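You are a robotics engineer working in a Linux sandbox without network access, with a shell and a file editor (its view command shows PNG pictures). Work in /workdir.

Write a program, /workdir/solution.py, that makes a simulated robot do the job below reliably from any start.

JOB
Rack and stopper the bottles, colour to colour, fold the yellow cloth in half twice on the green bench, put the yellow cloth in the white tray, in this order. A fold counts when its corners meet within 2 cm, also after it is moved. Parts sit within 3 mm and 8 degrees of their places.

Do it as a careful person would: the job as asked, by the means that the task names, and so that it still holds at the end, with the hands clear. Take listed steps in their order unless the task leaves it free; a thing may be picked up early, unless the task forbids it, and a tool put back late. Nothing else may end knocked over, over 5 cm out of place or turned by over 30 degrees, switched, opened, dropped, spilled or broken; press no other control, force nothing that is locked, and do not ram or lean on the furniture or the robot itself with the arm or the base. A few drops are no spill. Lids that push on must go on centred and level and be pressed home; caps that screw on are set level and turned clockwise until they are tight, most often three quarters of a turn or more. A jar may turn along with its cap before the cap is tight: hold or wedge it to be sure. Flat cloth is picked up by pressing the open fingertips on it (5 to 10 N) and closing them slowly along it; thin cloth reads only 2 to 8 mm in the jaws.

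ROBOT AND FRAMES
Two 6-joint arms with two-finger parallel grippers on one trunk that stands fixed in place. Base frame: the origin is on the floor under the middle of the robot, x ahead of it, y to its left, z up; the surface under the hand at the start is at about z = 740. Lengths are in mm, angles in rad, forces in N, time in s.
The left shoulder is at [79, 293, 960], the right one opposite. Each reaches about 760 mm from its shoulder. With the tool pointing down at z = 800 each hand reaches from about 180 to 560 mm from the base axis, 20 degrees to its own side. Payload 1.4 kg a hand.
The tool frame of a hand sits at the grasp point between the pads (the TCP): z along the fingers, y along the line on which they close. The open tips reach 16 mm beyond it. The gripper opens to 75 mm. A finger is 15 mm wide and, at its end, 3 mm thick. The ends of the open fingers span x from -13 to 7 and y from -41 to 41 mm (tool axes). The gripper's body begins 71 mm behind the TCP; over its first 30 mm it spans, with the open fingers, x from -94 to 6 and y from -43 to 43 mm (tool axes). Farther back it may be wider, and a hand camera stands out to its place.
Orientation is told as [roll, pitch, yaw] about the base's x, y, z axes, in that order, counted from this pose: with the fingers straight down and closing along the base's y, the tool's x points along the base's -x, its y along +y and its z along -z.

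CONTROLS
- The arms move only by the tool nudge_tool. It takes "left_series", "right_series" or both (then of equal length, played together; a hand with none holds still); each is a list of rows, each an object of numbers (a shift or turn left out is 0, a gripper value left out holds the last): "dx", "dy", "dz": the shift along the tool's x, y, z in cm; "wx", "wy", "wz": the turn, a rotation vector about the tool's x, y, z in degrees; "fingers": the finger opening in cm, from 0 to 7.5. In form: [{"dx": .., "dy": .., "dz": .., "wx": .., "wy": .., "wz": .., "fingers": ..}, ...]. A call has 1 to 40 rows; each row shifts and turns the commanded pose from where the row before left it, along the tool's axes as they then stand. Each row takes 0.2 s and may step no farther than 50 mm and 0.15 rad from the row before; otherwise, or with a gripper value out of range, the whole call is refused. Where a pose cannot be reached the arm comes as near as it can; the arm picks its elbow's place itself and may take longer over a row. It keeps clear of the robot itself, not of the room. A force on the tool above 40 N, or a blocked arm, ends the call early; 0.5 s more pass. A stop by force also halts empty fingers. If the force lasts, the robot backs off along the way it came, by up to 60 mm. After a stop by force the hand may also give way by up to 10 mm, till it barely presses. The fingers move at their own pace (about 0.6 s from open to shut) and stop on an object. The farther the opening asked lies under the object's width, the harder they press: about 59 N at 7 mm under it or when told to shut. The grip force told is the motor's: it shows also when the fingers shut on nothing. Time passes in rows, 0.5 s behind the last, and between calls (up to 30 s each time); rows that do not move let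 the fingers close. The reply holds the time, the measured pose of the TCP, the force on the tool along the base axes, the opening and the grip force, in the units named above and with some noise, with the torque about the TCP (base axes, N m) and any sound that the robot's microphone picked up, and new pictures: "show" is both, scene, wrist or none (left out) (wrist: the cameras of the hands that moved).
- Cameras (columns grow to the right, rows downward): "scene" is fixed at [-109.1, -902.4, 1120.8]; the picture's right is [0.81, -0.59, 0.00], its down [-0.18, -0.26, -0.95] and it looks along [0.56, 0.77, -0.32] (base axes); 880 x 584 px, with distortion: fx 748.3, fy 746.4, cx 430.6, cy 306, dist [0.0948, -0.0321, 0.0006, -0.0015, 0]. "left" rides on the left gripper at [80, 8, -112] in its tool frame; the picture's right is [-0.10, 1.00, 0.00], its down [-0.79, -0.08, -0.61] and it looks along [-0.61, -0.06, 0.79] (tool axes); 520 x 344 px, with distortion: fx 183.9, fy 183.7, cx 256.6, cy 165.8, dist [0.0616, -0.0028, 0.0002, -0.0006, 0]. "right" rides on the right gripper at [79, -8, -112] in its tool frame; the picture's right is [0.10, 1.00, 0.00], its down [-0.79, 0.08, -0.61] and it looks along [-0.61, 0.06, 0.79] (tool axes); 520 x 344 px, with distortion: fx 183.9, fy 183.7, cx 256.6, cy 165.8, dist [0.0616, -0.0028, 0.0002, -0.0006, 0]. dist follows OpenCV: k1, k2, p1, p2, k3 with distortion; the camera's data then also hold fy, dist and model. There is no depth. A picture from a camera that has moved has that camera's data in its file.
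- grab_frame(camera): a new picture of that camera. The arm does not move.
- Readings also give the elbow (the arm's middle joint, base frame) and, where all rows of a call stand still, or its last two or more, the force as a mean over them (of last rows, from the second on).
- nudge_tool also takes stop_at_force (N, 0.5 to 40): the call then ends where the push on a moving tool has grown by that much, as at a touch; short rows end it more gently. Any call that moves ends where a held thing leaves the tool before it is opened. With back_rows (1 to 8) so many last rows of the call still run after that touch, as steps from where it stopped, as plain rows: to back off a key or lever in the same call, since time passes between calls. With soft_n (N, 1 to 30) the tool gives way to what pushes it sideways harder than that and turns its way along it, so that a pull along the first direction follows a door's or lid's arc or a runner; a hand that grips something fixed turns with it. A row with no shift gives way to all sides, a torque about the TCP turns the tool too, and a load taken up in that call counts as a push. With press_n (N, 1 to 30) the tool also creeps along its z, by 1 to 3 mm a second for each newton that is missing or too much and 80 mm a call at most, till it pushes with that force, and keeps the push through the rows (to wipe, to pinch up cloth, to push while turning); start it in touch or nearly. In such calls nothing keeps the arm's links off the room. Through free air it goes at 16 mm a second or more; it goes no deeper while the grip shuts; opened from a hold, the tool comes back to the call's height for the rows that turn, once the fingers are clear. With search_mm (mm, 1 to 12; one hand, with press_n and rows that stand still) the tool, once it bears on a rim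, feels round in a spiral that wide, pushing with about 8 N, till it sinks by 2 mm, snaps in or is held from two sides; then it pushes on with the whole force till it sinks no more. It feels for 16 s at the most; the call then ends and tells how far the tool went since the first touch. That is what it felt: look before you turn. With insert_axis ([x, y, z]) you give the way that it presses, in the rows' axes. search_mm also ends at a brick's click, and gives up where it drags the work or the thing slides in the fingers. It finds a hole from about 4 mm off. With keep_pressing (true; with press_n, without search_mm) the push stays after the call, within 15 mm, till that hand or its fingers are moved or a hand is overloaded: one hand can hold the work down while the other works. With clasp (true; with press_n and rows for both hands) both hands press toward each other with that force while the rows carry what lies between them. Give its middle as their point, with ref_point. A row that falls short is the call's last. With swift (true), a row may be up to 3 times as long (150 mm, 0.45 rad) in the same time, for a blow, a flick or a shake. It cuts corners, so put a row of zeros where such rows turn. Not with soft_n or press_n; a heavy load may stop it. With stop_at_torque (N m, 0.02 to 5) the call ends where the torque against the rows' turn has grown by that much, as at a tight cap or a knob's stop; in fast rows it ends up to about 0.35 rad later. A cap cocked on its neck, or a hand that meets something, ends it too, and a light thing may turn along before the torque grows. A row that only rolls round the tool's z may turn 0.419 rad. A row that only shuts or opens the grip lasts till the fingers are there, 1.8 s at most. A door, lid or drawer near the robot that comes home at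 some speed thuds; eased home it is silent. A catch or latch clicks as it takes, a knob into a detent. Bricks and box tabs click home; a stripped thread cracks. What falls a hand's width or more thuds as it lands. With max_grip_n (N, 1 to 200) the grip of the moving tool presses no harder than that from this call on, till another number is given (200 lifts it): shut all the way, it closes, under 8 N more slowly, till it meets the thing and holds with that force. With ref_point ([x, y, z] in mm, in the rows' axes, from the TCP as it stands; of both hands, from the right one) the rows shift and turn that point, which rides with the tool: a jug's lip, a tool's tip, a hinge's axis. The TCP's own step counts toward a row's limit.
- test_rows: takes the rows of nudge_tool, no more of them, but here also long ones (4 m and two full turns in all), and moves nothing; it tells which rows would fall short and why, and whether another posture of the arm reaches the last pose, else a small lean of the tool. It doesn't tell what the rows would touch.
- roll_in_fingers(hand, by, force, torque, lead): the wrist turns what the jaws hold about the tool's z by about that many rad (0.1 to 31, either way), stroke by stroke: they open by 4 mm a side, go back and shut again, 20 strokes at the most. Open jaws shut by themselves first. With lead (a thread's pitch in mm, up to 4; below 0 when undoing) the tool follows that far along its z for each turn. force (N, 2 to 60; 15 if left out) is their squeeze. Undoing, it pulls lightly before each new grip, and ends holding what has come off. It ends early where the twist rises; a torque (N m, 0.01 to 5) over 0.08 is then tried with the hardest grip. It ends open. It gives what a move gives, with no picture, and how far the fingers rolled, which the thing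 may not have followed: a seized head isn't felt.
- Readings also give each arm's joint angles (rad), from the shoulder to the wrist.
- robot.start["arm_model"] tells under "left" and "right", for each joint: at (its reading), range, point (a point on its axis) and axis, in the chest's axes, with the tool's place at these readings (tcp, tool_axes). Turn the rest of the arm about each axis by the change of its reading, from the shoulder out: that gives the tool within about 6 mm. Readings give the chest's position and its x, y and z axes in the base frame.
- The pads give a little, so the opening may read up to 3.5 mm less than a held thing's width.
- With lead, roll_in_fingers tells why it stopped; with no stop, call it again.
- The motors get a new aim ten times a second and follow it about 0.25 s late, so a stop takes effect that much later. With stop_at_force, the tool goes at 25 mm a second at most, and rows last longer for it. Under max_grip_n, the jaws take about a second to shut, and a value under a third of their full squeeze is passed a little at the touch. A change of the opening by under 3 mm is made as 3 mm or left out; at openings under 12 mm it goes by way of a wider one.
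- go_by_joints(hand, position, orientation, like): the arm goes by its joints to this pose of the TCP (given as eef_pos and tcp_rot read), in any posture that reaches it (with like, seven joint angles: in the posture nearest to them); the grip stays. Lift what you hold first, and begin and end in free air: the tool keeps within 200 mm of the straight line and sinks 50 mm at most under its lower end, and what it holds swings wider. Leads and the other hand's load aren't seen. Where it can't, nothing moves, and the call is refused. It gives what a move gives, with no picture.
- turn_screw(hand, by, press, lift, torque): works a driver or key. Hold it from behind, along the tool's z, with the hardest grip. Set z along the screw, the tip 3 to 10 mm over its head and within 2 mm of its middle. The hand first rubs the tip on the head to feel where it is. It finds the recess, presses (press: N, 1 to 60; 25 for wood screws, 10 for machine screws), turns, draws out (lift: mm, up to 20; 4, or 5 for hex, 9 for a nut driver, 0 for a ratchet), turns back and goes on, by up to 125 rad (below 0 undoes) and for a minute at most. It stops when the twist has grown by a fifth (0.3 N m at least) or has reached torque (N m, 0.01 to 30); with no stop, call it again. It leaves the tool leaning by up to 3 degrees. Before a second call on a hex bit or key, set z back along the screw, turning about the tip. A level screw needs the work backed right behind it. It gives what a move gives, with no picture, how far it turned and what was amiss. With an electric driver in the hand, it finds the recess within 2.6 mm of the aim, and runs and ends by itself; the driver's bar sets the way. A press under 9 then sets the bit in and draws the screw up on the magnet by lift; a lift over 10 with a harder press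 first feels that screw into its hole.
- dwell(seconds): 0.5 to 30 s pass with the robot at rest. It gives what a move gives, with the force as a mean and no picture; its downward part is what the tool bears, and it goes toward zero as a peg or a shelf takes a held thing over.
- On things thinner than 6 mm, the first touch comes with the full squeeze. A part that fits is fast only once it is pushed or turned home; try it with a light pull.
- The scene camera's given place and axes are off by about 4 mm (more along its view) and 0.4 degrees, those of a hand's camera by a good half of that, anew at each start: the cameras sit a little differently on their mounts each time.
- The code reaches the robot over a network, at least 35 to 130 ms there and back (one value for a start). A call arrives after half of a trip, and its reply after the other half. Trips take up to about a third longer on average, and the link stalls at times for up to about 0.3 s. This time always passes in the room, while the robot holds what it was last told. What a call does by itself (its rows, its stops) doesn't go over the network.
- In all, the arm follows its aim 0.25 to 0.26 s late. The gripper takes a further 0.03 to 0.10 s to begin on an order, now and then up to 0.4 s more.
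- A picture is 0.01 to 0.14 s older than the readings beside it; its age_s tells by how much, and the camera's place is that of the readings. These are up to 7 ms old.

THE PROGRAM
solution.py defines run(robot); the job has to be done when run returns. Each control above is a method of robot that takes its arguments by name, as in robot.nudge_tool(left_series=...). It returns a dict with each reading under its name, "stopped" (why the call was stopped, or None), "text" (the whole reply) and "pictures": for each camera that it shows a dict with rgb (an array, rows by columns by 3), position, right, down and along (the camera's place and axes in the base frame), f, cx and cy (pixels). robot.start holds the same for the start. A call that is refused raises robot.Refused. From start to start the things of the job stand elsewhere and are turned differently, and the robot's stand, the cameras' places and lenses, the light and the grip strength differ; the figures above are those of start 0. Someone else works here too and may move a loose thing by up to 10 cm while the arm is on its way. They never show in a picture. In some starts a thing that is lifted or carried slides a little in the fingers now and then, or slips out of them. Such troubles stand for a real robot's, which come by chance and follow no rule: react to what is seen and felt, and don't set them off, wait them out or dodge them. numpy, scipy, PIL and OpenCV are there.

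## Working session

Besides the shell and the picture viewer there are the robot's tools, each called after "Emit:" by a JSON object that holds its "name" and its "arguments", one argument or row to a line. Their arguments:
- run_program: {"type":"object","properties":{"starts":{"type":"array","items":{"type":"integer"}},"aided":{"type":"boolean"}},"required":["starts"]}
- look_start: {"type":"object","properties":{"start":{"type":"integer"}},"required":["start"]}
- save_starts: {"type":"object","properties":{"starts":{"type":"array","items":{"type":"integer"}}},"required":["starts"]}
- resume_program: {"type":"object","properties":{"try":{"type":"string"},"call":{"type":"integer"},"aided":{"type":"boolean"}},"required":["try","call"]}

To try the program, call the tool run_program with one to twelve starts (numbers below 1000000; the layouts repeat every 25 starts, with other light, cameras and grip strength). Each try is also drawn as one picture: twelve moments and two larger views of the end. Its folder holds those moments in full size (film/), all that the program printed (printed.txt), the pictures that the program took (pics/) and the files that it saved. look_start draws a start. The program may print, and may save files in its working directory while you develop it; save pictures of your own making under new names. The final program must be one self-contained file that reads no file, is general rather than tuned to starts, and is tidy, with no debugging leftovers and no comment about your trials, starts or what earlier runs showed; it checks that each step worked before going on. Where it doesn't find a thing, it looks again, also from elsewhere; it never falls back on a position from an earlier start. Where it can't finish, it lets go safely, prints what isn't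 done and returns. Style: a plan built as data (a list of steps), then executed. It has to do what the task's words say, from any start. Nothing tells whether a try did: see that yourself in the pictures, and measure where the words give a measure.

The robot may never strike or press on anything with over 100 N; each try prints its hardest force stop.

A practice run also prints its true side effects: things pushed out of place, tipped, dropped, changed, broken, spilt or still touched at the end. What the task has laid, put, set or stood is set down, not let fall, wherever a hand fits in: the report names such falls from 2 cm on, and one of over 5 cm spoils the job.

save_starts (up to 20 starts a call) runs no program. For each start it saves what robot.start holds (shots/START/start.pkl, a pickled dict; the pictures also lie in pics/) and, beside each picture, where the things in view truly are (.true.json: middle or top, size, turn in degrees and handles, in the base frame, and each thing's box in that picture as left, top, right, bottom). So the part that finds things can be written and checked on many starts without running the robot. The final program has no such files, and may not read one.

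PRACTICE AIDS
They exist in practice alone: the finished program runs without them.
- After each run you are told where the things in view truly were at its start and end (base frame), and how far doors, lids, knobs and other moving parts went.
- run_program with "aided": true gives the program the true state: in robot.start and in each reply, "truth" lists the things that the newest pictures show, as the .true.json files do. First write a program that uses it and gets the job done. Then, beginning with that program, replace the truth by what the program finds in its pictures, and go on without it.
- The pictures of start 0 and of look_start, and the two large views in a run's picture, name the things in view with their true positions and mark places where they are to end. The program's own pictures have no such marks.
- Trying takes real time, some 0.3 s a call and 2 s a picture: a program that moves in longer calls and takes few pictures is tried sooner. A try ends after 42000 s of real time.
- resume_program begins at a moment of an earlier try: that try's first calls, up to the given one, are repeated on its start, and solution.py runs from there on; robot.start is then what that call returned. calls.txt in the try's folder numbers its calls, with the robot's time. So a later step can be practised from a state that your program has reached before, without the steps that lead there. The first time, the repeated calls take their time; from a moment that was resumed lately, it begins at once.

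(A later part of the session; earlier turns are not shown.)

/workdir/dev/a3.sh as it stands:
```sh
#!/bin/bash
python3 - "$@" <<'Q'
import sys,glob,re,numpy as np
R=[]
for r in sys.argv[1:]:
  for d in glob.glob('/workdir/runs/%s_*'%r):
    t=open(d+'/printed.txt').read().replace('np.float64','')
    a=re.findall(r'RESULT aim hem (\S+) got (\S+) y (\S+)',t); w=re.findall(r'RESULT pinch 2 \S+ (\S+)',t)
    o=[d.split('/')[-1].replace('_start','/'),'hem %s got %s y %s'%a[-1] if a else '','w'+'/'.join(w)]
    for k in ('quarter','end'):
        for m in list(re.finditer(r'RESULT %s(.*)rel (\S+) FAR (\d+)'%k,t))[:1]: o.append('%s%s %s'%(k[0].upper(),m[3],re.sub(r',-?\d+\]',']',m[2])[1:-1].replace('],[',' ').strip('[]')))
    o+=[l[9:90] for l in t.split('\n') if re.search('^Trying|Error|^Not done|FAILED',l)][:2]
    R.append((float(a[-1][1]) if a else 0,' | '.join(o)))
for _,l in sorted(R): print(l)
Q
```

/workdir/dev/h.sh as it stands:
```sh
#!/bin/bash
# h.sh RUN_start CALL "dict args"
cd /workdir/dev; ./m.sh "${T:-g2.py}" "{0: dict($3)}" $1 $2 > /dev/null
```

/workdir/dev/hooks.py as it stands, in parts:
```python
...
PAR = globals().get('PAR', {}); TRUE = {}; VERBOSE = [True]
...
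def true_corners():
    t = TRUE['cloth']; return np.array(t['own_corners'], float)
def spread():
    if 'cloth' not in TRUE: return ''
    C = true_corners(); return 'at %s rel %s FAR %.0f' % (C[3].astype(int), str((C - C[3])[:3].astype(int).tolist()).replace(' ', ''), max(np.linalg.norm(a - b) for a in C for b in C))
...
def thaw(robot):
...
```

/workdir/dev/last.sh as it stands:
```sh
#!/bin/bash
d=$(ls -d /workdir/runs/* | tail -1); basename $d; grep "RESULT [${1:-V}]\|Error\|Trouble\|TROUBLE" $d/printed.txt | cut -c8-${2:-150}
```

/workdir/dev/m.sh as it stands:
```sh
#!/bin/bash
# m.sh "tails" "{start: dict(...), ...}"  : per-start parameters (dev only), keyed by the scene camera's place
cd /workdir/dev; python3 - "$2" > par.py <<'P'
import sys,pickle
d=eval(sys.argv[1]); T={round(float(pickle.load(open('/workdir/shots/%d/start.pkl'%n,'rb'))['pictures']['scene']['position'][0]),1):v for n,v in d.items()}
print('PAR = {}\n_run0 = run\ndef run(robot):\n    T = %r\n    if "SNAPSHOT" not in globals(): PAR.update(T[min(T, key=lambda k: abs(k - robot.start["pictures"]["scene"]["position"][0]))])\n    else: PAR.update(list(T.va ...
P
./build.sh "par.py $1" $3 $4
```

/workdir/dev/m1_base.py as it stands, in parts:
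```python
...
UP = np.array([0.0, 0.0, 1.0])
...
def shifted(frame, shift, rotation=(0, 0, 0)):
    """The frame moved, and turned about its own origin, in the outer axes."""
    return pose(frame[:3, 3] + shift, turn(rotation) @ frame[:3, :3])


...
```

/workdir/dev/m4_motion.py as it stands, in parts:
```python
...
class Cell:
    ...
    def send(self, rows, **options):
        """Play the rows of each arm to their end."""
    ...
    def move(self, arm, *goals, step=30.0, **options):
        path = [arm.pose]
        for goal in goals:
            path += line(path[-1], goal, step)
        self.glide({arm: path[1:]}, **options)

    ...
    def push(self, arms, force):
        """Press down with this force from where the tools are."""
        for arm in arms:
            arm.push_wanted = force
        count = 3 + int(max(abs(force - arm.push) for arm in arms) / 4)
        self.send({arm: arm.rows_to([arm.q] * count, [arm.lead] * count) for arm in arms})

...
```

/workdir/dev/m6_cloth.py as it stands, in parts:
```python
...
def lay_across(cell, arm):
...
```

Emit:
{"name": "run_program", "arguments": {
  "starts": [436,437,438,439,440,441,442,443,444,445,446,447],
  "aided": true
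}}

```text
start 436: the program ran to its end; ended at 212 s after 104 calls; force stops 0; side effects: none; picture: runs/160_start436/film.png
truly, at the start (base frame, mm): bottle rack middle [440.0, 260.0, 753.0], turned -90.0 degrees; red density bottle middle [630.0, 167.0, 783.0], turned -89.0 degrees; red stopper middle [559.0, 238.0, 765.0], turned -89.0 degrees; blue density bottle middle [627.0, 311.0, 783.0], turned -89.0 degrees; blue stopper middle [560.0, 166.0, 765.0], turned -89.0 degrees; black density bottle middle [629.0, 239.0, 783.0], turned -89.0 degrees; black stopper middle [557.0, 310.0, 765.0], turned -89.0 degrees; yellow cloth middle [514.0, -60.0, 741.0], its own corners [[367.0, -226.0, 741.0], [664.0, -229.0, 742.0], [662.0, 110.0, 741.0], [364.0, 106.0, 746.0]], 100% lying open; green bench top [520.0, -60.0, 740.0], turned -90.0 degrees; cloth tray top [510.0, -390.0, 744.0], turned -90.0 degrees
truly, at the end (base frame, mm): bottle rack middle [440.0, 260.0, 753.0], turned -90.0 degrees; red density bottle middle [630.0, 167.0, 783.0], turned -89.0 degrees; red stopper middle [559.0, 238.0, 765.0], turned -89.0 degrees; blue density bottle middle [627.0, 311.0, 783.0], turned -89.0 degrees; blue stopper middle [560.0, 166.0, 765.0], turned -89.0 degrees; black density bottle middle [629.0, 239.0, 783.0], turned -89.0 degrees; black stopper middle [557.0, 310.0, 765.0], turned -89.0 degrees; yellow cloth middle [507.0, -394.0, 748.0], its own corners [[572.0, -313.0, 746.0], [577.0, -316.0, 745.0], [587.0, -318.0, 749.0], [577.0, -314.0, 747.0]], 27% lying open; green bench top [520.0, -60.0, 740.0], turned -90.0 degrees; cloth tray top [510.0, -390.0, 744.0], turned -90.0 degrees; white tray middle [510.0, -390.0,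 752.0], turned -90.0 degrees

start 437: the program ran to its end; ended at 220 s after 114 calls; force stops 0; side effects: none; picture: runs/160_start437/film.png
truly, at the start (base frame, mm): bottle rack middle [440.0, 260.0, 753.0], turned -90.0 degrees; red density bottle middle [644.0, 195.0, 783.0], turned -89.0 degrees; red stopper middle [573.0, 266.0, 765.0], turned -89.0 degrees; blue density bottle middle [642.0, 339.0, 783.0], turned -89.0 degrees; blue stopper middle [574.0, 194.0, 765.0], turned -89.0 degrees; black density bottle middle [643.0, 267.0, 783.0], turned -89.0 degrees; black stopper middle [572.0, 338.0, 765.0], turned -89.0 degrees; yellow cloth middle [514.0, -60.0, 741.0], its own corners [[367.0, -226.0, 741.0], [664.0, -229.0, 742.0], [662.0, 110.0, 741.0], [364.0, 106.0, 746.0]], 100% lying open; green bench top [520.0, -60.0, 740.0], turned -90.0 degrees; cloth tray top [510.0, -390.0, 744.0], turned -90.0 degrees; white tray middle [510.0, -390.0, 752.0], turned -90.0 degrees
truly, at the end (base frame, mm): bottle rack middle [440.0, 260.0, 753.0], turned -90.0 degrees; red density bottle middle [644.0, 195.0, 783.0], turned -89.0 degrees; blue density bottle middle [642.0, 339.0, 783.0], turned -89.0 degrees; blue stopper middle [574.0, 194.0, 765.0], turned -89.0 degrees; black density bottle middle [643.0, 267.0, 783.0], turned -89.0 degrees; black stopper middle [572.0, 338.0, 765.0], turned -89.0 degrees; yellow cloth middle [511.0, -396.0, 748.0], its own corners [[586.0, -322.0, 746.0], [589.0, -325.0, 745.0], [587.0, -320.0, 749.0], [584.0, -320.0, 747.0]], 26% lying open; green bench top [520.0, -60.0, 740.0], turned -90.0 degrees; cloth tray top [510.0, -390.0, 744.0], turned -90.0 degrees; white tray middle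 [510.0, -390.0, 752.0], turned -90.0 degrees
truly, parts that move: chest of test sheets this monday drawer slides from 0 (shut) to 260 (open) mm: 0 at the start, 0 to 0 on the way, 0 at the end

start 438: the program ran to its end; ended at 206 s after 108 calls; force stops 0; side effects: none; picture: runs/160_start438/film.png
truly, at the start (base frame, mm): bottle rack middle [440.0, 260.0, 753.0], turned -90.0 degrees; red density bottle middle [637.0, 188.0, 783.0], turned -92.0 degrees; red stopper middle [570.0, 263.0, 765.0], turned -92.0 degrees; blue density bottle middle [643.0, 332.0, 783.0], turned -92.0 degrees; blue stopper middle [567.0, 191.0, 765.0], turned -92.0 degrees; black density bottle middle [640.0, 260.0, 783.0], turned -92.0 degrees; black stopper middle [573.0, 335.0, 765.0], turned -92.0 degrees; yellow cloth middle [514.0, -60.0, 741.0], its own corners [[367.0, -226.0, 741.0], [664.0, -229.0, 742.0], [662.0, 110.0, 741.0], [364.0, 106.0, 746.0]], 100% lying open; green bench top [520.0, -60.0, 740.0], turned -90.0 degrees; cloth tray top [510.0, -390.0, 744.0], turned -90.0 degrees
truly, at the end (base frame, mm): bottle rack middle [440.0, 260.0, 753.0], turned -90.0 degrees; red density bottle middle [637.0, 188.0, 783.0], turned -92.0 degrees; red stopper middle [570.0, 263.0, 765.0], turned -92.0 degrees; blue density bottle middle [643.0, 332.0, 783.0], turned -92.0 degrees; blue stopper middle [567.0, 191.0, 765.0], turned -92.0 degrees; black density bottle middle [640.0, 260.0, 783.0], turned -92.0 degrees; black stopper middle [573.0, 335.0, 765.0], turned -92.0 degrees; yellow cloth middle [507.0, -398.0, 749.0], its own corners [[568.0, -316.0, 747.0], [573.0, -317.0, 745.0], [588.0, -323.0, 746.0], [580.0, -319.0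, 745.0]], 28% lying open; green bench top [520.0, -60.0, 740.0], turned -90.0 degrees; cloth tray top [510.0, -390.0, 744.0], turned -90.0 degrees; white tray middle [510.0, -390.0, 752.0], turned -90.0 degrees

start 439: the program ran to its end; ended at 203 s after 104 calls; force stops 0; side effects: none; picture: runs/160_start439/film.png
truly, at the start (base frame, mm): bottle rack middle [440.0, 160.0, 753.0], turned -90.0 degrees; red density bottle middle [626.0, 81.0, 783.0], turned -91.0 degrees; red stopper middle [557.0, 154.0, 765.0], turned -91.0 degrees; blue density bottle middle [627.0, 225.0, 783.0], turned -91.0 degrees; blue stopper middle [556.0, 82.0, 765.0], turned -91.0 degrees; black density bottle middle [627.0, 153.0, 783.0], turned -91.0 degrees; black stopper middle [557.0, 226.0, 765.0], turned -91.0 degrees; yellow cloth middle [514.0, -160.0, 741.0], its own corners [[367.0, -326.0, 741.0], [664.0, -329.0, 742.0], [662.0, 10.0, 741.0], [364.0, 6.0, 746.0]], 100% lying open; green bench top [520.0, -160.0, 740.0], turned -90.0 degrees; cloth tray top [510.0, -490.0, 744.0], turned -90.0 degrees
truly, at the end (base frame, mm): bottle rack middle [440.0, 160.0, 753.0], turned -90.0 degrees; red density bottle middle [626.0, 81.0, 783.0], turned -91.0 degrees; red stopper middle [557.0, 154.0, 765.0], turned -91.0 degrees; blue density bottle middle [627.0, 225.0, 783.0], turned -91.0 degrees; blue stopper middle [556.0, 82.0, 765.0], turned -91.0 degrees; black density bottle middle [627.0, 153.0, 783.0], turned -91.0 degrees; black stopper middle [557.0, 226.0, 765.0], turned -91.0 degrees; yellow cloth middle [526.0, -498.0, 748.0], its own corners [[604.0, -427.0, 746.0], [610.0, -433.0, 745.0], [611.0, -432.0, 749.0], [607.0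, -428.0, 748.0]], 27% lying open; green bench top [520.0, -160.0, 740.0], turned -90.0 degrees; cloth tray top [510.0, -490.0, 744.0], turned -90.0 degrees; white tray middle [510.0, -490.0, 752.0], turned -90.0 degrees

start 440: the program ran to its end; ended at 216 s after 112 calls; force stops 0; side effects: none; picture: runs/160_start440/film.png
truly, at the start (base frame, mm): bottle rack middle [436.0, 166.0, 753.0], turned -90.0 degrees; red density bottle middle [628.0, 80.0, 783.0], turned -88.0 degrees; red stopper middle [556.0, 150.0, 765.0], turned -88.0 degrees; blue density bottle middle [623.0, 224.0, 783.0], turned -88.0 degrees; blue stopper middle [558.0, 78.0, 765.0], turned -88.0 degrees; black density bottle middle [626.0, 152.0, 783.0], turned -88.0 degrees; black stopper middle [553.0, 222.0, 765.0], turned -88.0 degrees; yellow cloth middle [514.0, -160.0, 741.0], its own corners [[367.0, -326.0, 741.0], [664.0, -329.0, 742.0], [662.0, 10.0, 741.0], [364.0, 6.0, 746.0]], 100% lying open; green bench top [520.0, -160.0, 740.0], turned -90.0 degrees; cloth tray top [510.0, -490.0, 744.0], turned -90.0 degrees; white tray middle [510.0, -490.0, 752.0], turned -90.0 degrees
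truly, at the end (base frame, mm): bottle rack middle [436.0, 166.0, 753.0], turned -90.0 degrees; red density bottle middle [628.0, 80.0, 783.0], turned -88.0 degrees; red stopper middle [556.0, 150.0, 765.0], turned -88.0 degrees; blue density bottle middle [623.0, 224.0, 783.0], turned -88.0 degrees; blue stopper middle [558.0, 78.0, 765.0], turned -88.0 degrees; black density bottle middle [626.0, 152.0, 783.0], turned -88.0 degrees; black stopper middle [553.0, 222.0, 765.0], turned -88.0 degrees; yellow cloth middle [530.0, -503.0, 748.0], its own corners [[616.0, -440.0, 746.0], [619.0, -441.0, 745.0], [616.0, -440.0, 750.0], [614.0, -439.0, 748.0]], 26% lying open; green bench top [520.0, -160.0, 740.0], turned -90.0 degrees; cloth tray top [510.0, -490.0, 744.0], turned -90.0 degrees; white tray middle [510.0, -490.0, 752.0], turned -90.0 degrees
truly, parts that move: chest of test sheets this monday drawer slides from 0 (shut) to 260 (open) mm: 0 at the start, 0 to 0 on the way, 0 at the end

start 441: the program ran to its end; ended at 216 s after 102 calls; force stops 0; side effects: none; picture: runs/160_start441/film.png
truly, at the start (base frame, mm): bottle rack middle [440.0, 260.0, 753.0], turned -90.0 degrees; red density bottle middle [628.0, 177.0, 783.0], turned -91.0 degrees; red stopper middle [559.0, 249.0, 765.0], turned -91.0 degrees; blue density bottle middle [630.0, 320.0, 783.0], turned -91.0 degrees; blue stopper middle [558.0, 177.0, 765.0], turned -91.0 degrees; black density bottle middle [629.0, 249.0, 783.0], turned -91.0 degrees; black stopper middle [560.0, 321.0, 765.0], turned -91.0 degrees; yellow cloth middle [514.0, -60.0, 741.0], its own corners [[367.0, -226.0, 741.0], [664.0, -229.0, 742.0], [662.0, 110.0, 741.0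], [364.0, 106.0, 746.0]], 100% lying open; green bench top [520.0, -60.0, 740.0], turned -90.0 degrees; cloth tray top [510.0, -390.0, 744.0], turned -90.0 degrees
truly, at the end (base frame, mm): bottle rack middle [440.0, 260.0, 753.0], turned -90.0 degrees; red density bottle middle [628.0, 177.0, 783.0], turned -91.0 degrees; red stopper middle [559.0, 249.0, 765.0], turned -91.0 degrees; blue density bottle middle [630.0, 320.0, 783.0], turned -91.0 degrees; blue stopper middle [558.0, 177.0, 765.0], turned -91.0 degrees; black density bottle middle [629.0, 249.0, 783.0], turned -91.0 degrees; black stopper middle [560.0, 321.0, 765.0], turned -91.0 degrees; yellow cloth middle [506.0, -399.0, 748.0], its own corners [[577.0, -320.0, 746.0], [580.0, -321.0, 745.0], [578.0, -320.0, 749.0], [573.0, -319.0, 748.0]], 27% lying open; green bench top [520.0, -60.0, 740.0], turned -90.0 degrees; cloth tray top [510.0, -390.0, 744.0], turned -90.0 degrees; white tray middle [510.0, -390.0, 752.0], turned -90.0 degrees

start 442: the program ran to its end; ended at 218 s after 108 calls; force stops 0; side effects: none; picture: runs/160_start442/film.png
truly, at the start (base frame, mm): bottle rack middle [440.0, 260.0, 753.0], turned -90.0 degrees; red density bottle middle [639.0, 195.0, 783.0], turned -92.0 degrees; red stopper middle [572.0, 270.0, 765.0], turned -92.0 degrees; blue density bottle middle [644.0, 339.0, 783.0], turned -92.0 degrees; blue stopper middle [569.0, 198.0, 765.0], turned -92.0 degrees; black density bottle middle [642.0, 267.0, 783.0], turned -92.0 degrees; black stopper middle [574.0, 342.0, 765.0], turned -92.0 degrees; yellow cloth middle [514.0, -60.0, 741.0], its own corners [[367.0, -226.0, 741.0], [664.0, -229.0, 742.0], [662.0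, 110.0, 741.0], [364.0, 106.0, 746.0]], 100% lying open; green bench top [520.0, -60.0, 740.0], turned -90.0 degrees; cloth tray top [510.0, -390.0, 744.0], turned -90.0 degrees; bottle tray middle [612.0, 268.0, 748.0], turned -92.0 degrees; white tray middle [510.0, -390.0, 752.0], turned -90.0 degrees
truly, at the end (base frame, mm): bottle rack middle [440.0, 260.0, 753.0], turned -90.0 degrees; red density bottle middle [639.0, 195.0, 783.0], turned -92.0 degrees; black density bottle middle [642.0, 267.0, 783.0], turned -92.0 degrees; black stopper middle [574.0, 342.0, 765.0], turned -92.0 degrees; yellow cloth middle [512.0, -397.0, 749.0], its own corners [[582.0, -322.0, 747.0], [589.0, -328.0, 745.0], [601.0, -329.0, 746.0], [597.0, -329.0, 745.0]], 27% lying open; green bench top [520.0, -60.0, 740.0], turned -90.0 degrees; cloth tray top [510.0, -390.0, 744.0], turned -90.0 degrees; white tray middle [510.0, -390.0, 752.0], turned -90.0 degrees

start 443: the program ran to its end; ended at 210 s after 108 calls; force stops 0; side effects: none; picture: runs/160_start443/film.png
truly, at the start (base frame, mm): bottle rack middle [440.0, 260.0, 753.0], turned -90.0 degrees; red density bottle middle [637.0, 190.0, 783.0], turned -90.0 degrees; red stopper middle [567.0, 262.0, 765.0], turned -90.0 degrees; blue density bottle middle [637.0, 334.0, 783.0], turned -90.0 degrees; blue stopper middle [567.0, 190.0, 765.0], turned -90.0 degrees; black density bottle middle [637.0, 262.0, 783.0], turned -90.0 degrees; black stopper middle [567.0, 334.0, 765.0], turned -90.0 degrees; yellow cloth middle [514.0, -60.0, 741.0], its own corners [[367.0, -226.0, 741.0], [664.0, -229.0, 742.0], [662.0, 110.0, 741.0], [364.0, 106.0, 746.0]], 100% lying open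; green bench top [520.0, -60.0, 740.0], turned -90.0 degrees; cloth tray top [510.0, -390.0, 744.0], turned -90.0 degrees; white tray middle [510.0, -390.0, 752.0], turned -90.0 degrees
truly, at the end (base frame, mm): bottle rack middle [440.0, 260.0, 753.0], turned -90.0 degrees; red density bottle middle [637.0, 190.0, 783.0], turned -90.0 degrees; red stopper middle [567.0, 262.0, 765.0], turned -90.0 degrees; blue density bottle middle [637.0, 334.0, 783.0], turned -90.0 degrees; blue stopper middle [567.0, 190.0, 765.0], turned -90.0 degrees; black density bottle middle [637.0, 262.0, 783.0], turned -90.0 degrees; black stopper middle [567.0, 334.0, 765.0], turned -90.0 degrees; yellow cloth middle [511.0, -402.0, 749.0], its own corners [[572.0, -321.0, 747.0], [582.0, -327.0, 745.0], [599.0, -337.0, 745.0], [589.0, -325.0, 745.0]], 28% lying open; green bench top [520.0, -60.0, 740.0], turned -90.0 degrees; cloth tray top [510.0, -390.0, 744.0], turned -90.0 degrees; white tray middle [510.0, -390.0, 752.0], turned -90.0 degrees

start 444: the program ran to its end; ended at 214 s after 113 calls; force stops 0; side effects: none; picture: runs/160_start444/film.png
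truly, at the start (base frame, mm): bottle rack middle [440.0, 360.0, 753.0], turned -90.0 degrees; red density bottle middle [633.0, 286.0, 783.0], turned -87.0 degrees; red stopper middle [559.0, 355.0, 765.0], turned -87.0 degrees; blue density bottle middle [626.0, 430.0, 783.0], turned -87.0 degrees; blue stopper middle [563.0, 283.0, 765.0], turned -87.0 degrees; black density bottle middle [629.0, 358.0, 783.0], turned -87.0 degrees; black stopper middle [556.0, 427.0, 765.0], turned -87.0 degrees; yellow cloth middle [514.0, 40.0, 741.0], its own corners [[367.0, -126.0, 741.0], [664.0, -129.0, 742.0], [662.0, 210.0, 741.0], [364.0, 206.0, 746.0]], 100% lying open; green bench top [520.0, 40.0, 740.0], turned -90.0 degrees; cloth tray top [510.0, -290.0, 744.0], turned -90.0 degrees; white tray middle [510.0, -290.0, 752.0], turned -90.0 degrees
truly, at the end (base frame, mm): bottle rack middle [440.0, 360.0, 753.0], turned -90.0 degrees; red density bottle middle [633.0, 286.0, 783.0], turned -87.0 degrees; red stopper middle [559.0, 355.0, 765.0], turned -87.0 degrees; blue density bottle middle [626.0, 430.0, 783.0], turned -87.0 degrees; blue stopper middle [563.0, 283.0, 765.0], turned -87.0 degrees; black density bottle middle [629.0, 358.0, 783.0], turned -87.0 degrees; black stopper middle [556.0, 427.0, 765.0], turned -87.0 degrees; yellow cloth middle [513.0, -296.0, 748.0], its own corners [[590.0, -225.0, 746.0], [593.0, -226.0, 745.0], [591.0, -223.0, 748.0], [587.0, -222.0, 747.0]], 26% lying open; green bench top [520.0, 40.0, 740.0], turned -90.0 degrees; cloth tray top [510.0, -290.0, 744.0], turned -90.0 degrees; white tray middle [510.0, -290.0, 752.0], turned -90.0 degrees; bottle tray middle [599.0, 357.0, 748.0], turned -87.0 degrees

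start 445: the program ran to its end; ended at 220 s after 114 calls; force stops 0; side effects: none; picture: runs/160_start445/film.png
truly, at the start (base frame, mm): bottle rack middle [440.0, 260.0, 753.0], turned -90.0 degrees; red density bottle middle [641.0, 178.0, 783.0], turned -88.0 degrees; red stopper middle [568.0, 247.0, 765.0], turned -88.0 degrees; blue density bottle middle [634.0, 322.0, 783.0], turned -88.0 degrees; blue stopper middle [571.0, 175.0, 765.0], turned -88.0 degrees; black density bottle middle [638.0, 250.0, 783.0], turned -88.0 degrees; black stopper middle [565.0, 319.0, 765.0], turned -88.0 degrees; yellow cloth middle [514.0, -60.0, 741.0], its own corners [[367.0, -226.0, 741.0], [664.0, -229.0, 742.0], [662.0, 110.0, 741.0], [364.0, 106.0, 746.0]], 100% lying open; green bench top [520.0, -60.0, 740.0], turned -90.0 degrees; cloth tray top [510.0, -390.0, 744.0], turned -90.0 degrees; white tray middle [510.0, -390.0, 752.0], turned -90.0 degrees
truly, at the end (base frame, mm): bottle rack middle [440.0, 260.0, 753.0], turned -90.0 degrees; red density bottle middle [641.0, 178.0, 783.0], turned -88.0 degrees; red stopper middle [568.0, 247.0, 765.0], turned -88.0 degrees; blue density bottle middle [634.0, 322.0, 783.0], turned -88.0 degrees; blue stopper middle [571.0, 175.0, 765.0], turned -88.0 degrees; black density bottle middle [638.0, 250.0, 783.0], turned -88.0 degrees; black stopper middle [565.0, 319.0, 765.0], turned -88.0 degrees; yellow cloth middle [508.0, -394.0, 748.0], its own corners [[566.0, -309.0, 746.0], [570.0, -312.0, 745.0], [594.0, -324.0, 745.0], [572.0, -307.0, 746.0]], 29% lying open; green bench top [520.0, -60.0, 740.0], turned -90.0 degrees; cloth tray top [510.0, -390.0, 744.0], turned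 -90.0 degrees; white tray middle [510.0, -390.0, 752.0], turned -90.0 degrees

start 446: the program ran to its end; ended at 187 s after 98 calls; force stops 0; side effects: none; picture: runs/160_start446/film.png
truly, at the start (base frame, mm): bottle rack middle [440.0, 260.0, 753.0], turned -90.0 degrees; red density bottle middle [633.0, 180.0, 783.0], turned -94.0 degrees; red stopper middle [568.0, 257.0, 765.0], turned -94.0 degrees; blue density bottle middle [644.0, 324.0, 783.0], turned -94.0 degrees; blue stopper middle [563.0, 186.0, 765.0], turned -94.0 degrees; black density bottle middle [638.0, 252.0, 783.0], turned -94.0 degrees; black stopper middle [574.0, 329.0, 765.0], turned -94.0 degrees; yellow cloth middle [514.0, -60.0, 741.0], its own corners [[367.0, -226.0, 741.0], [664.0, -229.0, 742.0], [662.0, 110.0, 741.0], [364.0, 106.0, 746.0]], 100% lying open; green bench top [520.0, -60.0, 740.0], turned -90.0 degrees; cloth tray top [510.0, -390.0, 744.0], turned -90.0 degrees
truly, at the end (base frame, mm): bottle rack middle [440.0, 260.0, 753.0], turned -90.0 degrees; red density bottle middle [633.0, 180.0, 783.0], turned -94.0 degrees; blue density bottle middle [644.0, 324.0, 783.0], turned -94.0 degrees; black density bottle middle [638.0, 252.0, 783.0], turned -94.0 degrees; yellow cloth middle [507.0, -394.0, 748.0], its own corners [[567.0, -308.0, 747.0], [575.0, -315.0, 745.0], [588.0, -321.0, 745.0], [565.0, -305.0, 747.0]], 28% lying open; green bench top [520.0, -60.0, 740.0], turned -90.0 degrees; cloth tray top [510.0, -390.0, 744.0], turned -90.0 degrees; white tray middle [510.0, -390.0, 752.0], turned -90.0 degrees

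start 447: the program ran to its end; ended at 192 s after 100 calls; force stops 0; side effects: none; picture: runs/160_start447/film.png
truly, at the start (base frame, mm): bottle rack middle [440.0, 210.0, 753.0], turned -90.0 degrees; red density bottle middle [620.0, 138.0, 783.0], turned -90.0 degrees; red stopper middle [550.0, 210.0, 765.0], turned -90.0 degrees; blue density bottle middle [620.0, 282.0, 783.0], turned -90.0 degrees; blue stopper middle [550.0, 138.0, 765.0], turned -90.0 degrees; black density bottle middle [620.0, 210.0, 783.0], turned -90.0 degrees; black stopper middle [550.0, 282.0, 765.0], turned -90.0 degrees; yellow cloth middle [514.0, -110.0, 741.0], its own corners [[367.0, -276.0, 741.0], [664.0, -279.0, 742.0], [662.0, 60.0, 741.0], [364.0, 56.0, 746.0]], 100% lying open; green bench top [520.0, -110.0, 740.0], turned -90.0 degrees; cloth tray top [510.0, -440.0, 744.0], turned -90.0 degrees; white tray middle [510.0, -440.0, 752.0], turned -90.0 degrees
truly, at the end (base frame, mm): bottle rack middle [440.0, 210.0, 753.0], turned -90.0 degrees; red density bottle middle [620.0, 138.0, 783.0], turned -90.0 degrees; red stopper middle [550.0, 210.0, 765.0], turned -90.0 degrees; blue density bottle middle [620.0, 282.0, 783.0], turned -90.0 degrees; blue stopper middle [550.0, 138.0, 765.0], turned -90.0 degrees; black density bottle middle [620.0, 210.0, 783.0], turned -90.0 degrees; black stopper middle [550.0, 282.0, 765.0], turned -90.0 degrees; yellow cloth middle [513.0, -451.0, 748.0], its own corners [[575.0, -371.0, 746.0], [581.0, -375.0, 745.0], [603.0, -387.0, 745.0], [586.0, -372.0, 745.0]], 27% lying open; green bench top [520.0, -110.0, 740.0], turned -90.0 degrees; cloth tray top [510.0, -440.0, 744.0], turned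 -90.0 degrees; white tray middle [510.0, -440.0, 752.0], turned -90.0 degrees
```

```bash
cd /workdir/dev; ./a3.sh $(ls ../runs | tail -1 | cut -c1-3)
```

```text
160/443 | hem 31.0 got 31.6 y 1.9 | w6.3 | Q24 -17,9 -9,-4 2,-5 | E31 -17,4 -7,-2 10,-12
160/447 | hem 32.7 got 33.2 y 1.1 | w5.3 | Q45 -9,0 -28,-22 15,-16 | E32 -11,1 -5,-3 17,-15
160/438 | hem 34.6 got 33.7 y 4.1 | w5.2 | Q18 -11,6 -7,2 4,-4 | E21 -12,3 -7,2 8,-4
160/436 | hem 35.1 got 34.3 y 1.4 | w4.8 | Q15 -6,3 -3,-3 6,-5 | E16 -5,1 0,-2 10,-4
160/440 | hem 35.5 got 35.0 y 0.4 | w4.6 | Q10 0,-6 3,-8 0,1 | E6 2,-1 5,-2 2,-1
160/439 | hem 35.0 got 35.3 y 1.7 | w4.2 | Q12 -6,0 1,-9 3,2 | E9 -3,1 3,-5 4,-4
160/442 | hem 34.9 got 35.7 y 1.5 | w6.9 | Q22 -16,10 -10,1 5,4 | E20 -15,7 -8,1 4,0
160/445 | hem 35.5 got 36.0 y 1.9 | w5.5 | Q33 -8,-3 -5,-10 15,-26 | E32 -6,-2 -2,-5 22,-17
160/444 | hem 36.5 got 36.6 y 2.3 | w3.4 | Q12 0,-5 2,-9 5,2 | E7 3,-3 6,-4 4,-1
160/441 | hem 36.0 got 38.2 y 1.4 | w7.3 | Q11 0,-5 3,-10 3,0 | E8 4,-1 7,-2 5,-1
160/446 | hem 38.1 got 38.7 y 2.2 | w4.4 | Q29 -1,-4 6,-15 16,-24 | E28 2,-3 10,-10 23,-16
160/437 | hem 38.1 got 40.3 y 2.1 | w6.2 | Q11 0,-6 2,-10 3,1 | E7 2,-2 5,-5 3,0
```

```bash
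cd /workdir/dev
cp old/final_137.py ../solution.py
cat > t_tab.py <<'P'
import sys,glob,re,numpy as np
R=[]
for r in sys.argv[1:]:
  for d in sorted(glob.glob('/workdir/runs/%s_*'%r)):
    t=open(d+'/printed.txt').read().replace('np.float64','')
    q=re.search(r'RESULT quarter.*rel (\S+) FAR (\d+)',t); i=re.findall(r'RESULT inset (.*)',t); p=re.findall(r'RESULT pinch 2 \S+ (\S+) 10 true (.*)',t)
    h=re.search(r'trace<lay_across\S* R\[\s*(\S+)\s+(\S+)\s+(\S+?)\s*\].*\n\s+CLOTH (\[\[.*?\]\])',t)
    if not(q and i and p and h): continue
    I=np.array(eval(i[-1])); P=np.array(eval(p[-1][1])); H=np.array(eval(h[4]))-[float(h[1]),float(h[2]),float(h[3])]; Q=np.array(eval(q[1]))
    a=re.findall(r'got (\S+) y',t)
    R.append((int(q[2]),'%s/%s Q%-2s c2%3d,%3d g%s in%s sk%3d sh%2d,%2d w%s dx%s dy%s hx%s'%(r,d[-3:],q[2],Q[2,0],Q[2,1],a[-1][:4] if a else '----',I[:,0].astype(int),I[3,0]-I[0,0],I[1,1]-I[0,1],I[2,1]-I[3,1],p[-1][0],P[:,0],P[:,1],H[:,0].round().astype(int))))
for _,l in sorted(R)[::-1]: print(re.sub(r' +',' ',l))
P
python3 t_tab.py 135 144 145 159 160 | awk 'NR<=22 || NR%3==0'
```

```text
159/433 Q69 c2 19, 4 g43.7 in[38 42 45 42] sk 4 sh-3,-1 w3.6 dx[12 12 10 11] dy[ 24 26 -22 -22] hx[79 76 83 77]
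160/447 Q45 c2 15,-16 g33.2 in[31 36 33 29] sk -2 sh-4,-2 w5.3 dx[14 15 40 31] dy[ 20 24 -48 -31] hx[75 72 75 70]
159/434 Q40 c2 1, -5 g43.7 in[40 44 44 42] sk 2 sh-3, 0 w3.5 dx[13 13 13 12] dy[ 24 26 -22 -20] hx[82 79 83 82]
135/276 Q39 c2 10,-27 g---- in[40 46 35 33] sk -7 sh-3, 0 w4.0 dx[14 14 31 20] dy[ 21 24 -37 -23] hx[83 83 90 87]
160/445 Q33 c2 15,-26 g36.0 in[34 39 33 31] sk -3 sh-3, 0 w5.5 dx[11 11 35 16] dy[ 21 23 -46 -21] hx[ 80 78 102 80]
159/425 Q31 c2 2, -1 g42.8 in[41 47 41 37] sk -4 sh-3, 0 w3.3 dx[8 8 7 7] dy[ 22 25 -21 -20] hx[93 95 85 69]
159/426 Q30 c2 16,-25 g47.9 in[46 51 46 43] sk -3 sh-3,-1 w4.6 dx[ 7 7 35 12] dy[ 25 26 -53 -20] hx[ 89 93 112 90]
160/446 Q29 c2 16,-24 g38.7 in[38 41 36 32] sk -6 sh-2,-2 w4.4 dx[ 9 10 36 16] dy[ 22 23 -45 -21] hx[ 78 83 105 75]
160/443 Q24 c2 2, -5 g31.6 in[30 34 29 26] sk -4 sh-3, 0 w6.3 dx[17 18 26 26] dy[ 20 23 -25 -25] hx[69 67 91 77]
159/428 Q23 c2 4, -9 g45.7 in[35 41 47 44] sk 9 sh-3, 0 w4.0 dx[13 13 36 35] dy[ 23 26 -43 -39] hx[ 93 90 106 95]
160/442 Q22 c2 5, 4 g35.7 in[32 35 35 31] sk -1 sh-3, 0 w6.9 dx[14 17 27 23] dy[ 24 30 -32 -25] hx[ 88 82 100 92]
159/430 Q22 c2 2, 0 g41.9 in[36 40 43 41] sk 5 sh-4,-2 w4.3 dx[9 9 7 7] dy[ 20 22 -19 -20] hx[81 78 86 74]
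160/438 Q18 c2 4, -4 g33.7 in[34 39 33 28] sk -6 sh-3,-1 w5.2 dx[14 15 37 35] dy[ 22 24 -37 -30] hx[ 85 89 106 91]
159/432 Q18 c2 2, 2 g41.7 in[42 46 40 38] sk -4 sh-3, 1 w3.0 dx[8 9 7 6] dy[ 23 25 -19 -18] hx[78 84 89 75]
159/427 Q16 c2 8, -8 g45.2 in[43 48 43 40] sk -3 sh-3, 0 w4.0 dx[14 15 38 35] dy[ 25 27 -41 -36] hx[ 96 98 112 96]
160/436 Q15 c2 6, -5 g34.3 in[32 36 35 32] sk 0 sh-3,-1 w4.8 dx[12 13 42 41] dy[ 22 23 -41 -41] hx[83 84 95 84]
135/277 Q15 c2 6,-11 g---- in[36 41 33 28] sk -8 sh-4,-2 w5.1 dx[12 12 35 32] dy[ 19 22 -37 -31] hx[ 91 93 107 91]
159/429 Q14 c2 2, 1 g43.1 in[37 43 44 41] sk 4 sh-2,-1 w3.2 dx[11 11 7 7] dy[ 26 27 -17 -17] hx[74 82 92 78]
159/424 Q14 c2 2, -2 g43.0 in[40 45 40 37] sk -3 sh-3, 0 w4.8 dx[9 9 7 7] dy[ 23 24 -19 -19] hx[81 83 97 83]
135/285 Q14 c2 3, 2 g---- in[45 51 38 36] sk -9 sh-3, 0 w6.5 dx[ 9 9 20 19] dy[ 18 21 -26 -24] hx[ 92 92 100 88]
135/282 Q14 c2 3, 1 g---- in[45 50 43 39] sk -6 sh-2, 0 w3.4 dx[10 10 41 41] dy[ 23 24 -38 -36] hx[ 97 93 101 89]
135/275 Q14 c2 2, 0 g---- in[39 43 41 37] sk -2 sh-2,-1 w5.5 dx[8 9 8 9] dy[ 20 22 -20 -20] hx[79 83 99 84]
135/279 Q13 c2 1, -1 g---- in[37 43 43 41] sk 4 sh-2, 0 w5.0 dx[8 9 8 8] dy[ 20 22 -20 -20] hx[80 82 96 84]
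135/289 Q12 c2 5, 1 g---- in[36 41 42 37] sk 1 sh-3, 0 w3.5 dx[10 11 50 50] dy[ 21 23 -44 -43] hx[ 95 93 107 89]
159/431 Q11 c2 3, 1 g45.4 in[46 51 40 37] sk -9 sh-4,-1 w6.9 dx[10 9 9 9] dy[ 23 25 -20 -20] hx[72 75 88 74]
135/281 Q9 c2 0, 1 g---- in[43 51 43 39] sk -4 sh-2,-1 w4.0 dx[9 8 8 8] dy[ 22 24 -20 -20] hx[ 95 96 102 94]
```

```bash
cd /workdir/dev
cd ../runs; for d in 160_start445 160_start446 160_start447 159_start426 135_start276 160_start436 159_start427 135_start289 160_start437 160_start444; do echo "$d $(grep -B1 'RESULT inset' $d/printed.txt | grep -o '^#[0-9]*' | tail -1) $(grep 'RESULT stage' $d/printed.txt | tail -1 | cut -c14- | tr -d ' ') | $(grep 'RESULT pinch 2' $d/printed.txt | tail -1 | cut -c22- | tr -d ' ')"; done; grep -v "^   seen" 160_start446/printed.txt | grep -A9 "RESULT inset" | cut -c1-150
```

```text
160_start445  22.2[0.10.40.7][[10,17],[10,19],[11,-19],[10,-18]] | 5.510true[[11,21],[11,23],[35,-46],[16,-21]]
160_start446  23.8[1.0.60.5][[9,19],[9,19],[8,-18],[8,-18]] | 4.410true[[9,22],[10,23],[36,-45],[16,-21]]
160_start447  22.4[0.40.41.2][[13,19],[13,20],[17,-20],[17,-20]] | 5.310true[[14,20],[15,24],[40,-48],[31,-31]]
159_start426  22.3[0.40.61.4][[6,18],[6,18],[7,-18],[7,-18]] | 4.610true[[7,25],[7,26],[35,-53],[12,-20]]
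135_start276 #358 24.1[0.41.1.5][[11,16],[12,18],[13,-18],[13,-17]] | 4.010true[[14,21],[14,24],[31,-37],[20,-23]]
160_start436  22.4[-0.30.21.4][[10,18],[11,20],[16,-22],[15,-21]] | 4.810true[[12,22],[13,23],[42,-41],[41,-41]]
159_start427  22.4[0.60.71.1][[12,20],[13,21],[16,-21],[16,-21]] | 4.010true[[14,25],[15,27],[38,-41],[35,-36]]
135_start289 #284 24.2[0.80.70.4][[9,19],[10,20],[10,-21],[10,-20]] | 3.510true[[10,21],[11,23],[50,-44],[50,-43]]
160_start437  24.4[0.80.10.6][[7,17],[7,19],[9,-18],[9,-17]] | 6.210true[[9,21],[9,23],[10,-22],[10,-22]]
160_start444  24.8[-0.10.61.3][[8,18],[8,19],[9,-20],[10,-19]] | 3.410true[[10,23],[10,23],[48,-42],[48,-42]]
RESULT inset [[38.0, -165.0], [41.0, -167.0], [36.0, 168.0], [32.0, 170.0]]
#62 109s grip<raise_ridge:1772<raise_ridge:2067 R[396.4 -56.8 759.8] t10 w23.8 F[ 0.  1. 10.] 
   CLOTH [[441, -203, 741], [444, -205, 745], [438, 93, 742], [434, 95, 741]] 
#63 110s push<raise_ridge:1773<raise_ridge:2067 R[397.  -56.2 760.4] t10 w23.8 F[ 0. -0.  5.] 
RESULT stage 23.8 [1.  0.6 0.5] [[9, 19], [9, 19], [8, -18], [8, -18]]
#64 112s grip<shut_on_cloth:1701<shut_on_cloth:2073 R[397.1 -56.6 760.3] t10 w4.4 F[-1. -1.  5.] 
   CLOTH [[441, -200, 741], [445, -201, 744], [466, 66, 741], [442, 92, 741]] 
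RESULT pinch 2 [[0]] 4.4 10 true [[9, 22], [10, 23], [36, -45], [16, -21]]
#65 114s push<lay_across:1784<fold_across:1766 R[397.2 -56.5 760.5] t10 w4.4 F[0. 0. 4.] 
#66 122s trace<lay_across:1797<fold_across:1766 R[391.4  93.5 938.9] t27 w4.1 F[ 6. 11.  2.] 
```

```bash
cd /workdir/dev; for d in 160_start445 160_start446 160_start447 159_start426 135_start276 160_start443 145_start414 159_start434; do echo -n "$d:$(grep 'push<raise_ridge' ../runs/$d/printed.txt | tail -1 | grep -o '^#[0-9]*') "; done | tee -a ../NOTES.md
cat > g23.py <<'P'
def main(robot):
    cell = thaw(robot); arm = cell.right; C = true_corners()
    def shut(cell, arms):
        if PAR.get('push') is not None: cell.push([arm], PAR['push'])
        if PAR.get('up'): cell.push([arm], 0); cell.move(arm, shifted(arm.pose, UP * PAR['up']), step=2, free=False)
        for k, ws in enumerate(PAR['w']):
            n = PAR.get('n', 200); n = n[k] if isinstance(n, list) else n
            with suppress(Trouble): cell.send({arm: [{'fingers': w / 10} for w in ws] + [{}] * (3 if ws[-1] == 0 else 1)}, max_grip_n=n, **({'show': 'wrist'} if PAR.get('pics') else {}))
            print('RESULT VAR', ws, arm.width, str((true_corners() - C)[:, :2].round().astype(int).tolist()).replace(' ', ''))
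    globals()['shut_on_cloth'] = shut
    lay_across(cell, arm); print('RESULT VAR', PAR, spread()[20:])
P
T=g23.py ./h.sh 160_start446 63 "w=[[20],[16],[12],[0]],pics=1"
```

```text
160_start445:#79 160_start446:#63 160_start447:#65 159_start426:#73 135_start276:#360 160_start443:#73 145_start414:#74 159_start434:#69 
```

Emit:
{"name": "resume_program", "arguments": {
  "try": "160_start446",
  "call": 63,
  "aided": true
}}

```text
start 446: the program ran to its end; ended at 140 s after 10 calls; force stops 0; side effects: none; picture: runs/161_start446/film.png
truly, at the start (base frame, mm): bottle rack middle [440.0, 260.0, 753.0], turned -90.0 degrees; red density bottle middle [633.0, 180.0, 783.0], turned -94.0 degrees; red stopper middle [568.0, 257.0, 765.0], turned -94.0 degrees; blue density bottle middle [644.0, 324.0, 783.0], turned -94.0 degrees; blue stopper middle [563.0, 186.0, 765.0], turned -94.0 degrees; black density bottle middle [638.0, 252.0, 783.0], turned -94.0 degrees; black stopper middle [574.0, 329.0, 765.0], turned -94.0 degrees; yellow cloth middle [514.0, -60.0, 741.0], its own corners [[367.0, -226.0, 741.0], [664.0, -229.0, 742.0], [662.0, 110.0, 741.0], [364.0, 106.0, 746.0]], 100% lying open; green bench top [520.0, -60.0, 740.0], turned -90.0 degrees; cloth tray top [510.0, -390.0, 744.0], turned -90.0 degrees
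truly, at the end (base frame, mm): bottle rack middle [440.0, 260.0, 753.0], turned -90.0 degrees; red density bottle middle [633.0, 180.0, 783.0], turned -94.0 degrees; red stopper middle [568.0, 257.0, 765.0], turned -94.0 degrees; blue density bottle middle [644.0, 324.0, 783.0], turned -94.0 degrees; blue stopper middle [563.0, 186.0, 765.0], turned -94.0 degrees; black density bottle middle [638.0, 252.0, 783.0], turned -94.0 degrees; black stopper middle [574.0, 329.0, 765.0], turned -94.0 degrees; yellow cloth middle [387.0, -124.0, 744.0], its own corners [[470.0, -60.0, 743.0], [479.0, -73.0, 741.0], [487.0, -79.0, 741.0], [470.0, -58.0, 744.0]], 28% lying open; green bench top [520.0, -60.0, 740.0], turned -90.0 degrees; cloth tray top [510.0, -390.0, 744.0], turned -90.0 degrees; white tray middle [510.0, -390.0, 752.0], turned -90.0 degrees; density bottle leaflet middle [806.0, -68.0, 873.0], turned -89.0 degrees
```

```bash
cd /workdir/dev; ./last.sh V; cd $(ls -d /workdir/runs/* | tail -1); python3 - <<'P'
import cv2,numpy as np,glob
R=sorted(glob.glob('pics/*_right.png')); print(R)
cv2.imwrite('/workdir/pics/b.png',np.hstack([cv2.resize(cv2.imread(f)[60:190,180:340],None,fx=2.4,fy=2.4,interpolation=cv2.INTER_CUBIC) for f in R[-4:]]))
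P
```

```text
161_start446
VAR [20] 20.4 [[0,1],[0,1],[0,0],[0,0]]
VAR [16] 16.0 [[0,0],[0,0],[21,-16],[7,1]]
VAR [12] 10.2 [[0,0],[0,0],[21,-16],[7,1]]
VAR [0] 4.1 [[1,4],[1,4],[27,-24],[10,-3]]
VAR {'w': [[20], [16], [12], [0]], 'pics': 1}  [[0,-2,-1],[9,-15,-3],[17,-21,-3]] FAR 27
['pics/083_right.png', 'pics/084_right.png', 'pics/085_right.png', 'pics/086_right.png']
```

View /workdir/pics/b.png

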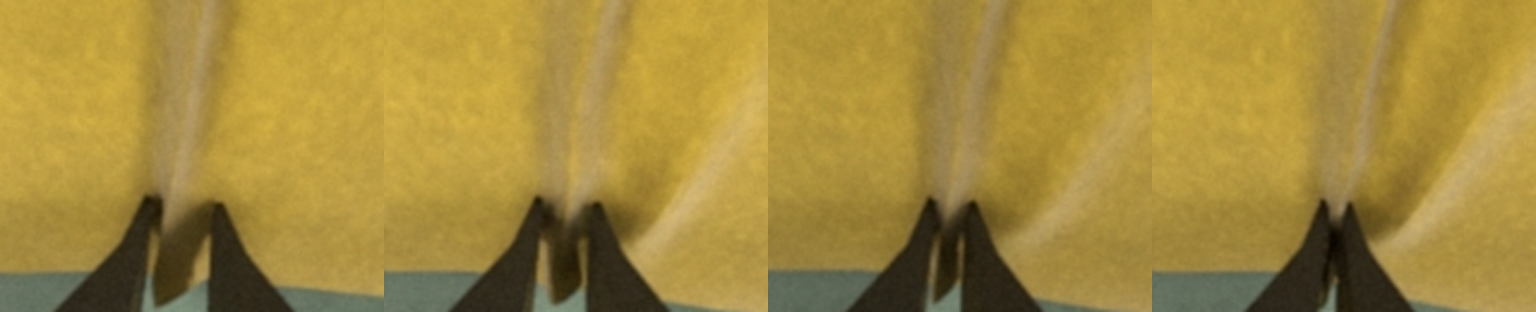

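```bash
cd /workdir; ls; ls dev | head -100
```

```text
__pycache__
dev
pics
runs
shots
solution.py
start0
a1.py
a1v.py
a2.py
a3.py
a3.sh
build.sh
c.sh
c1.py
c2.py
c3.py
c4.py
c5.py
cal1.py
cal2.py
cal3.py
cal4.py
cal5.py
cal6.py
d.sh
d1.py
d2.py
d3.py
dbg.py
e1.py
e10.py
e11.py
e12.py
e13.py
e14.py
e2.py
e3.py
e4.py
e5.py
e5b.py
e6.py
e6b.py
e7.py
e8.py
e9.py
ed.py
f1.py
f2.py
g.sh
g1.py
g10.py
g11.py
g12.py
g13.py
g14.py
g15.py
g16.py
g17.py
g18.py
g19.py
g2.py
g20.py
g21.py
g22.py
g23.py
g3.py
g4.py
g5.py
g6.py
g7.py
g8.py
g9.py
h.sh
hooks.py
kin0.py
l2.sh
last.sh
log0.py
m.sh
m1_base.py
m2_vision.py
m3_world.py
m4_motion.py
m5_bottles.py
m6_cloth.py
m7_plan.py
old
p.sh
par.py
plot.py
poses5.pkl
pre.py
probe.py
qc5.pkl
r.sh
raw.py
s.sh
sc.py
sh.py
sheet.py
sv.py
t_a.py
t_b.py
t_c.py
t_f.py
t_f2.py
```

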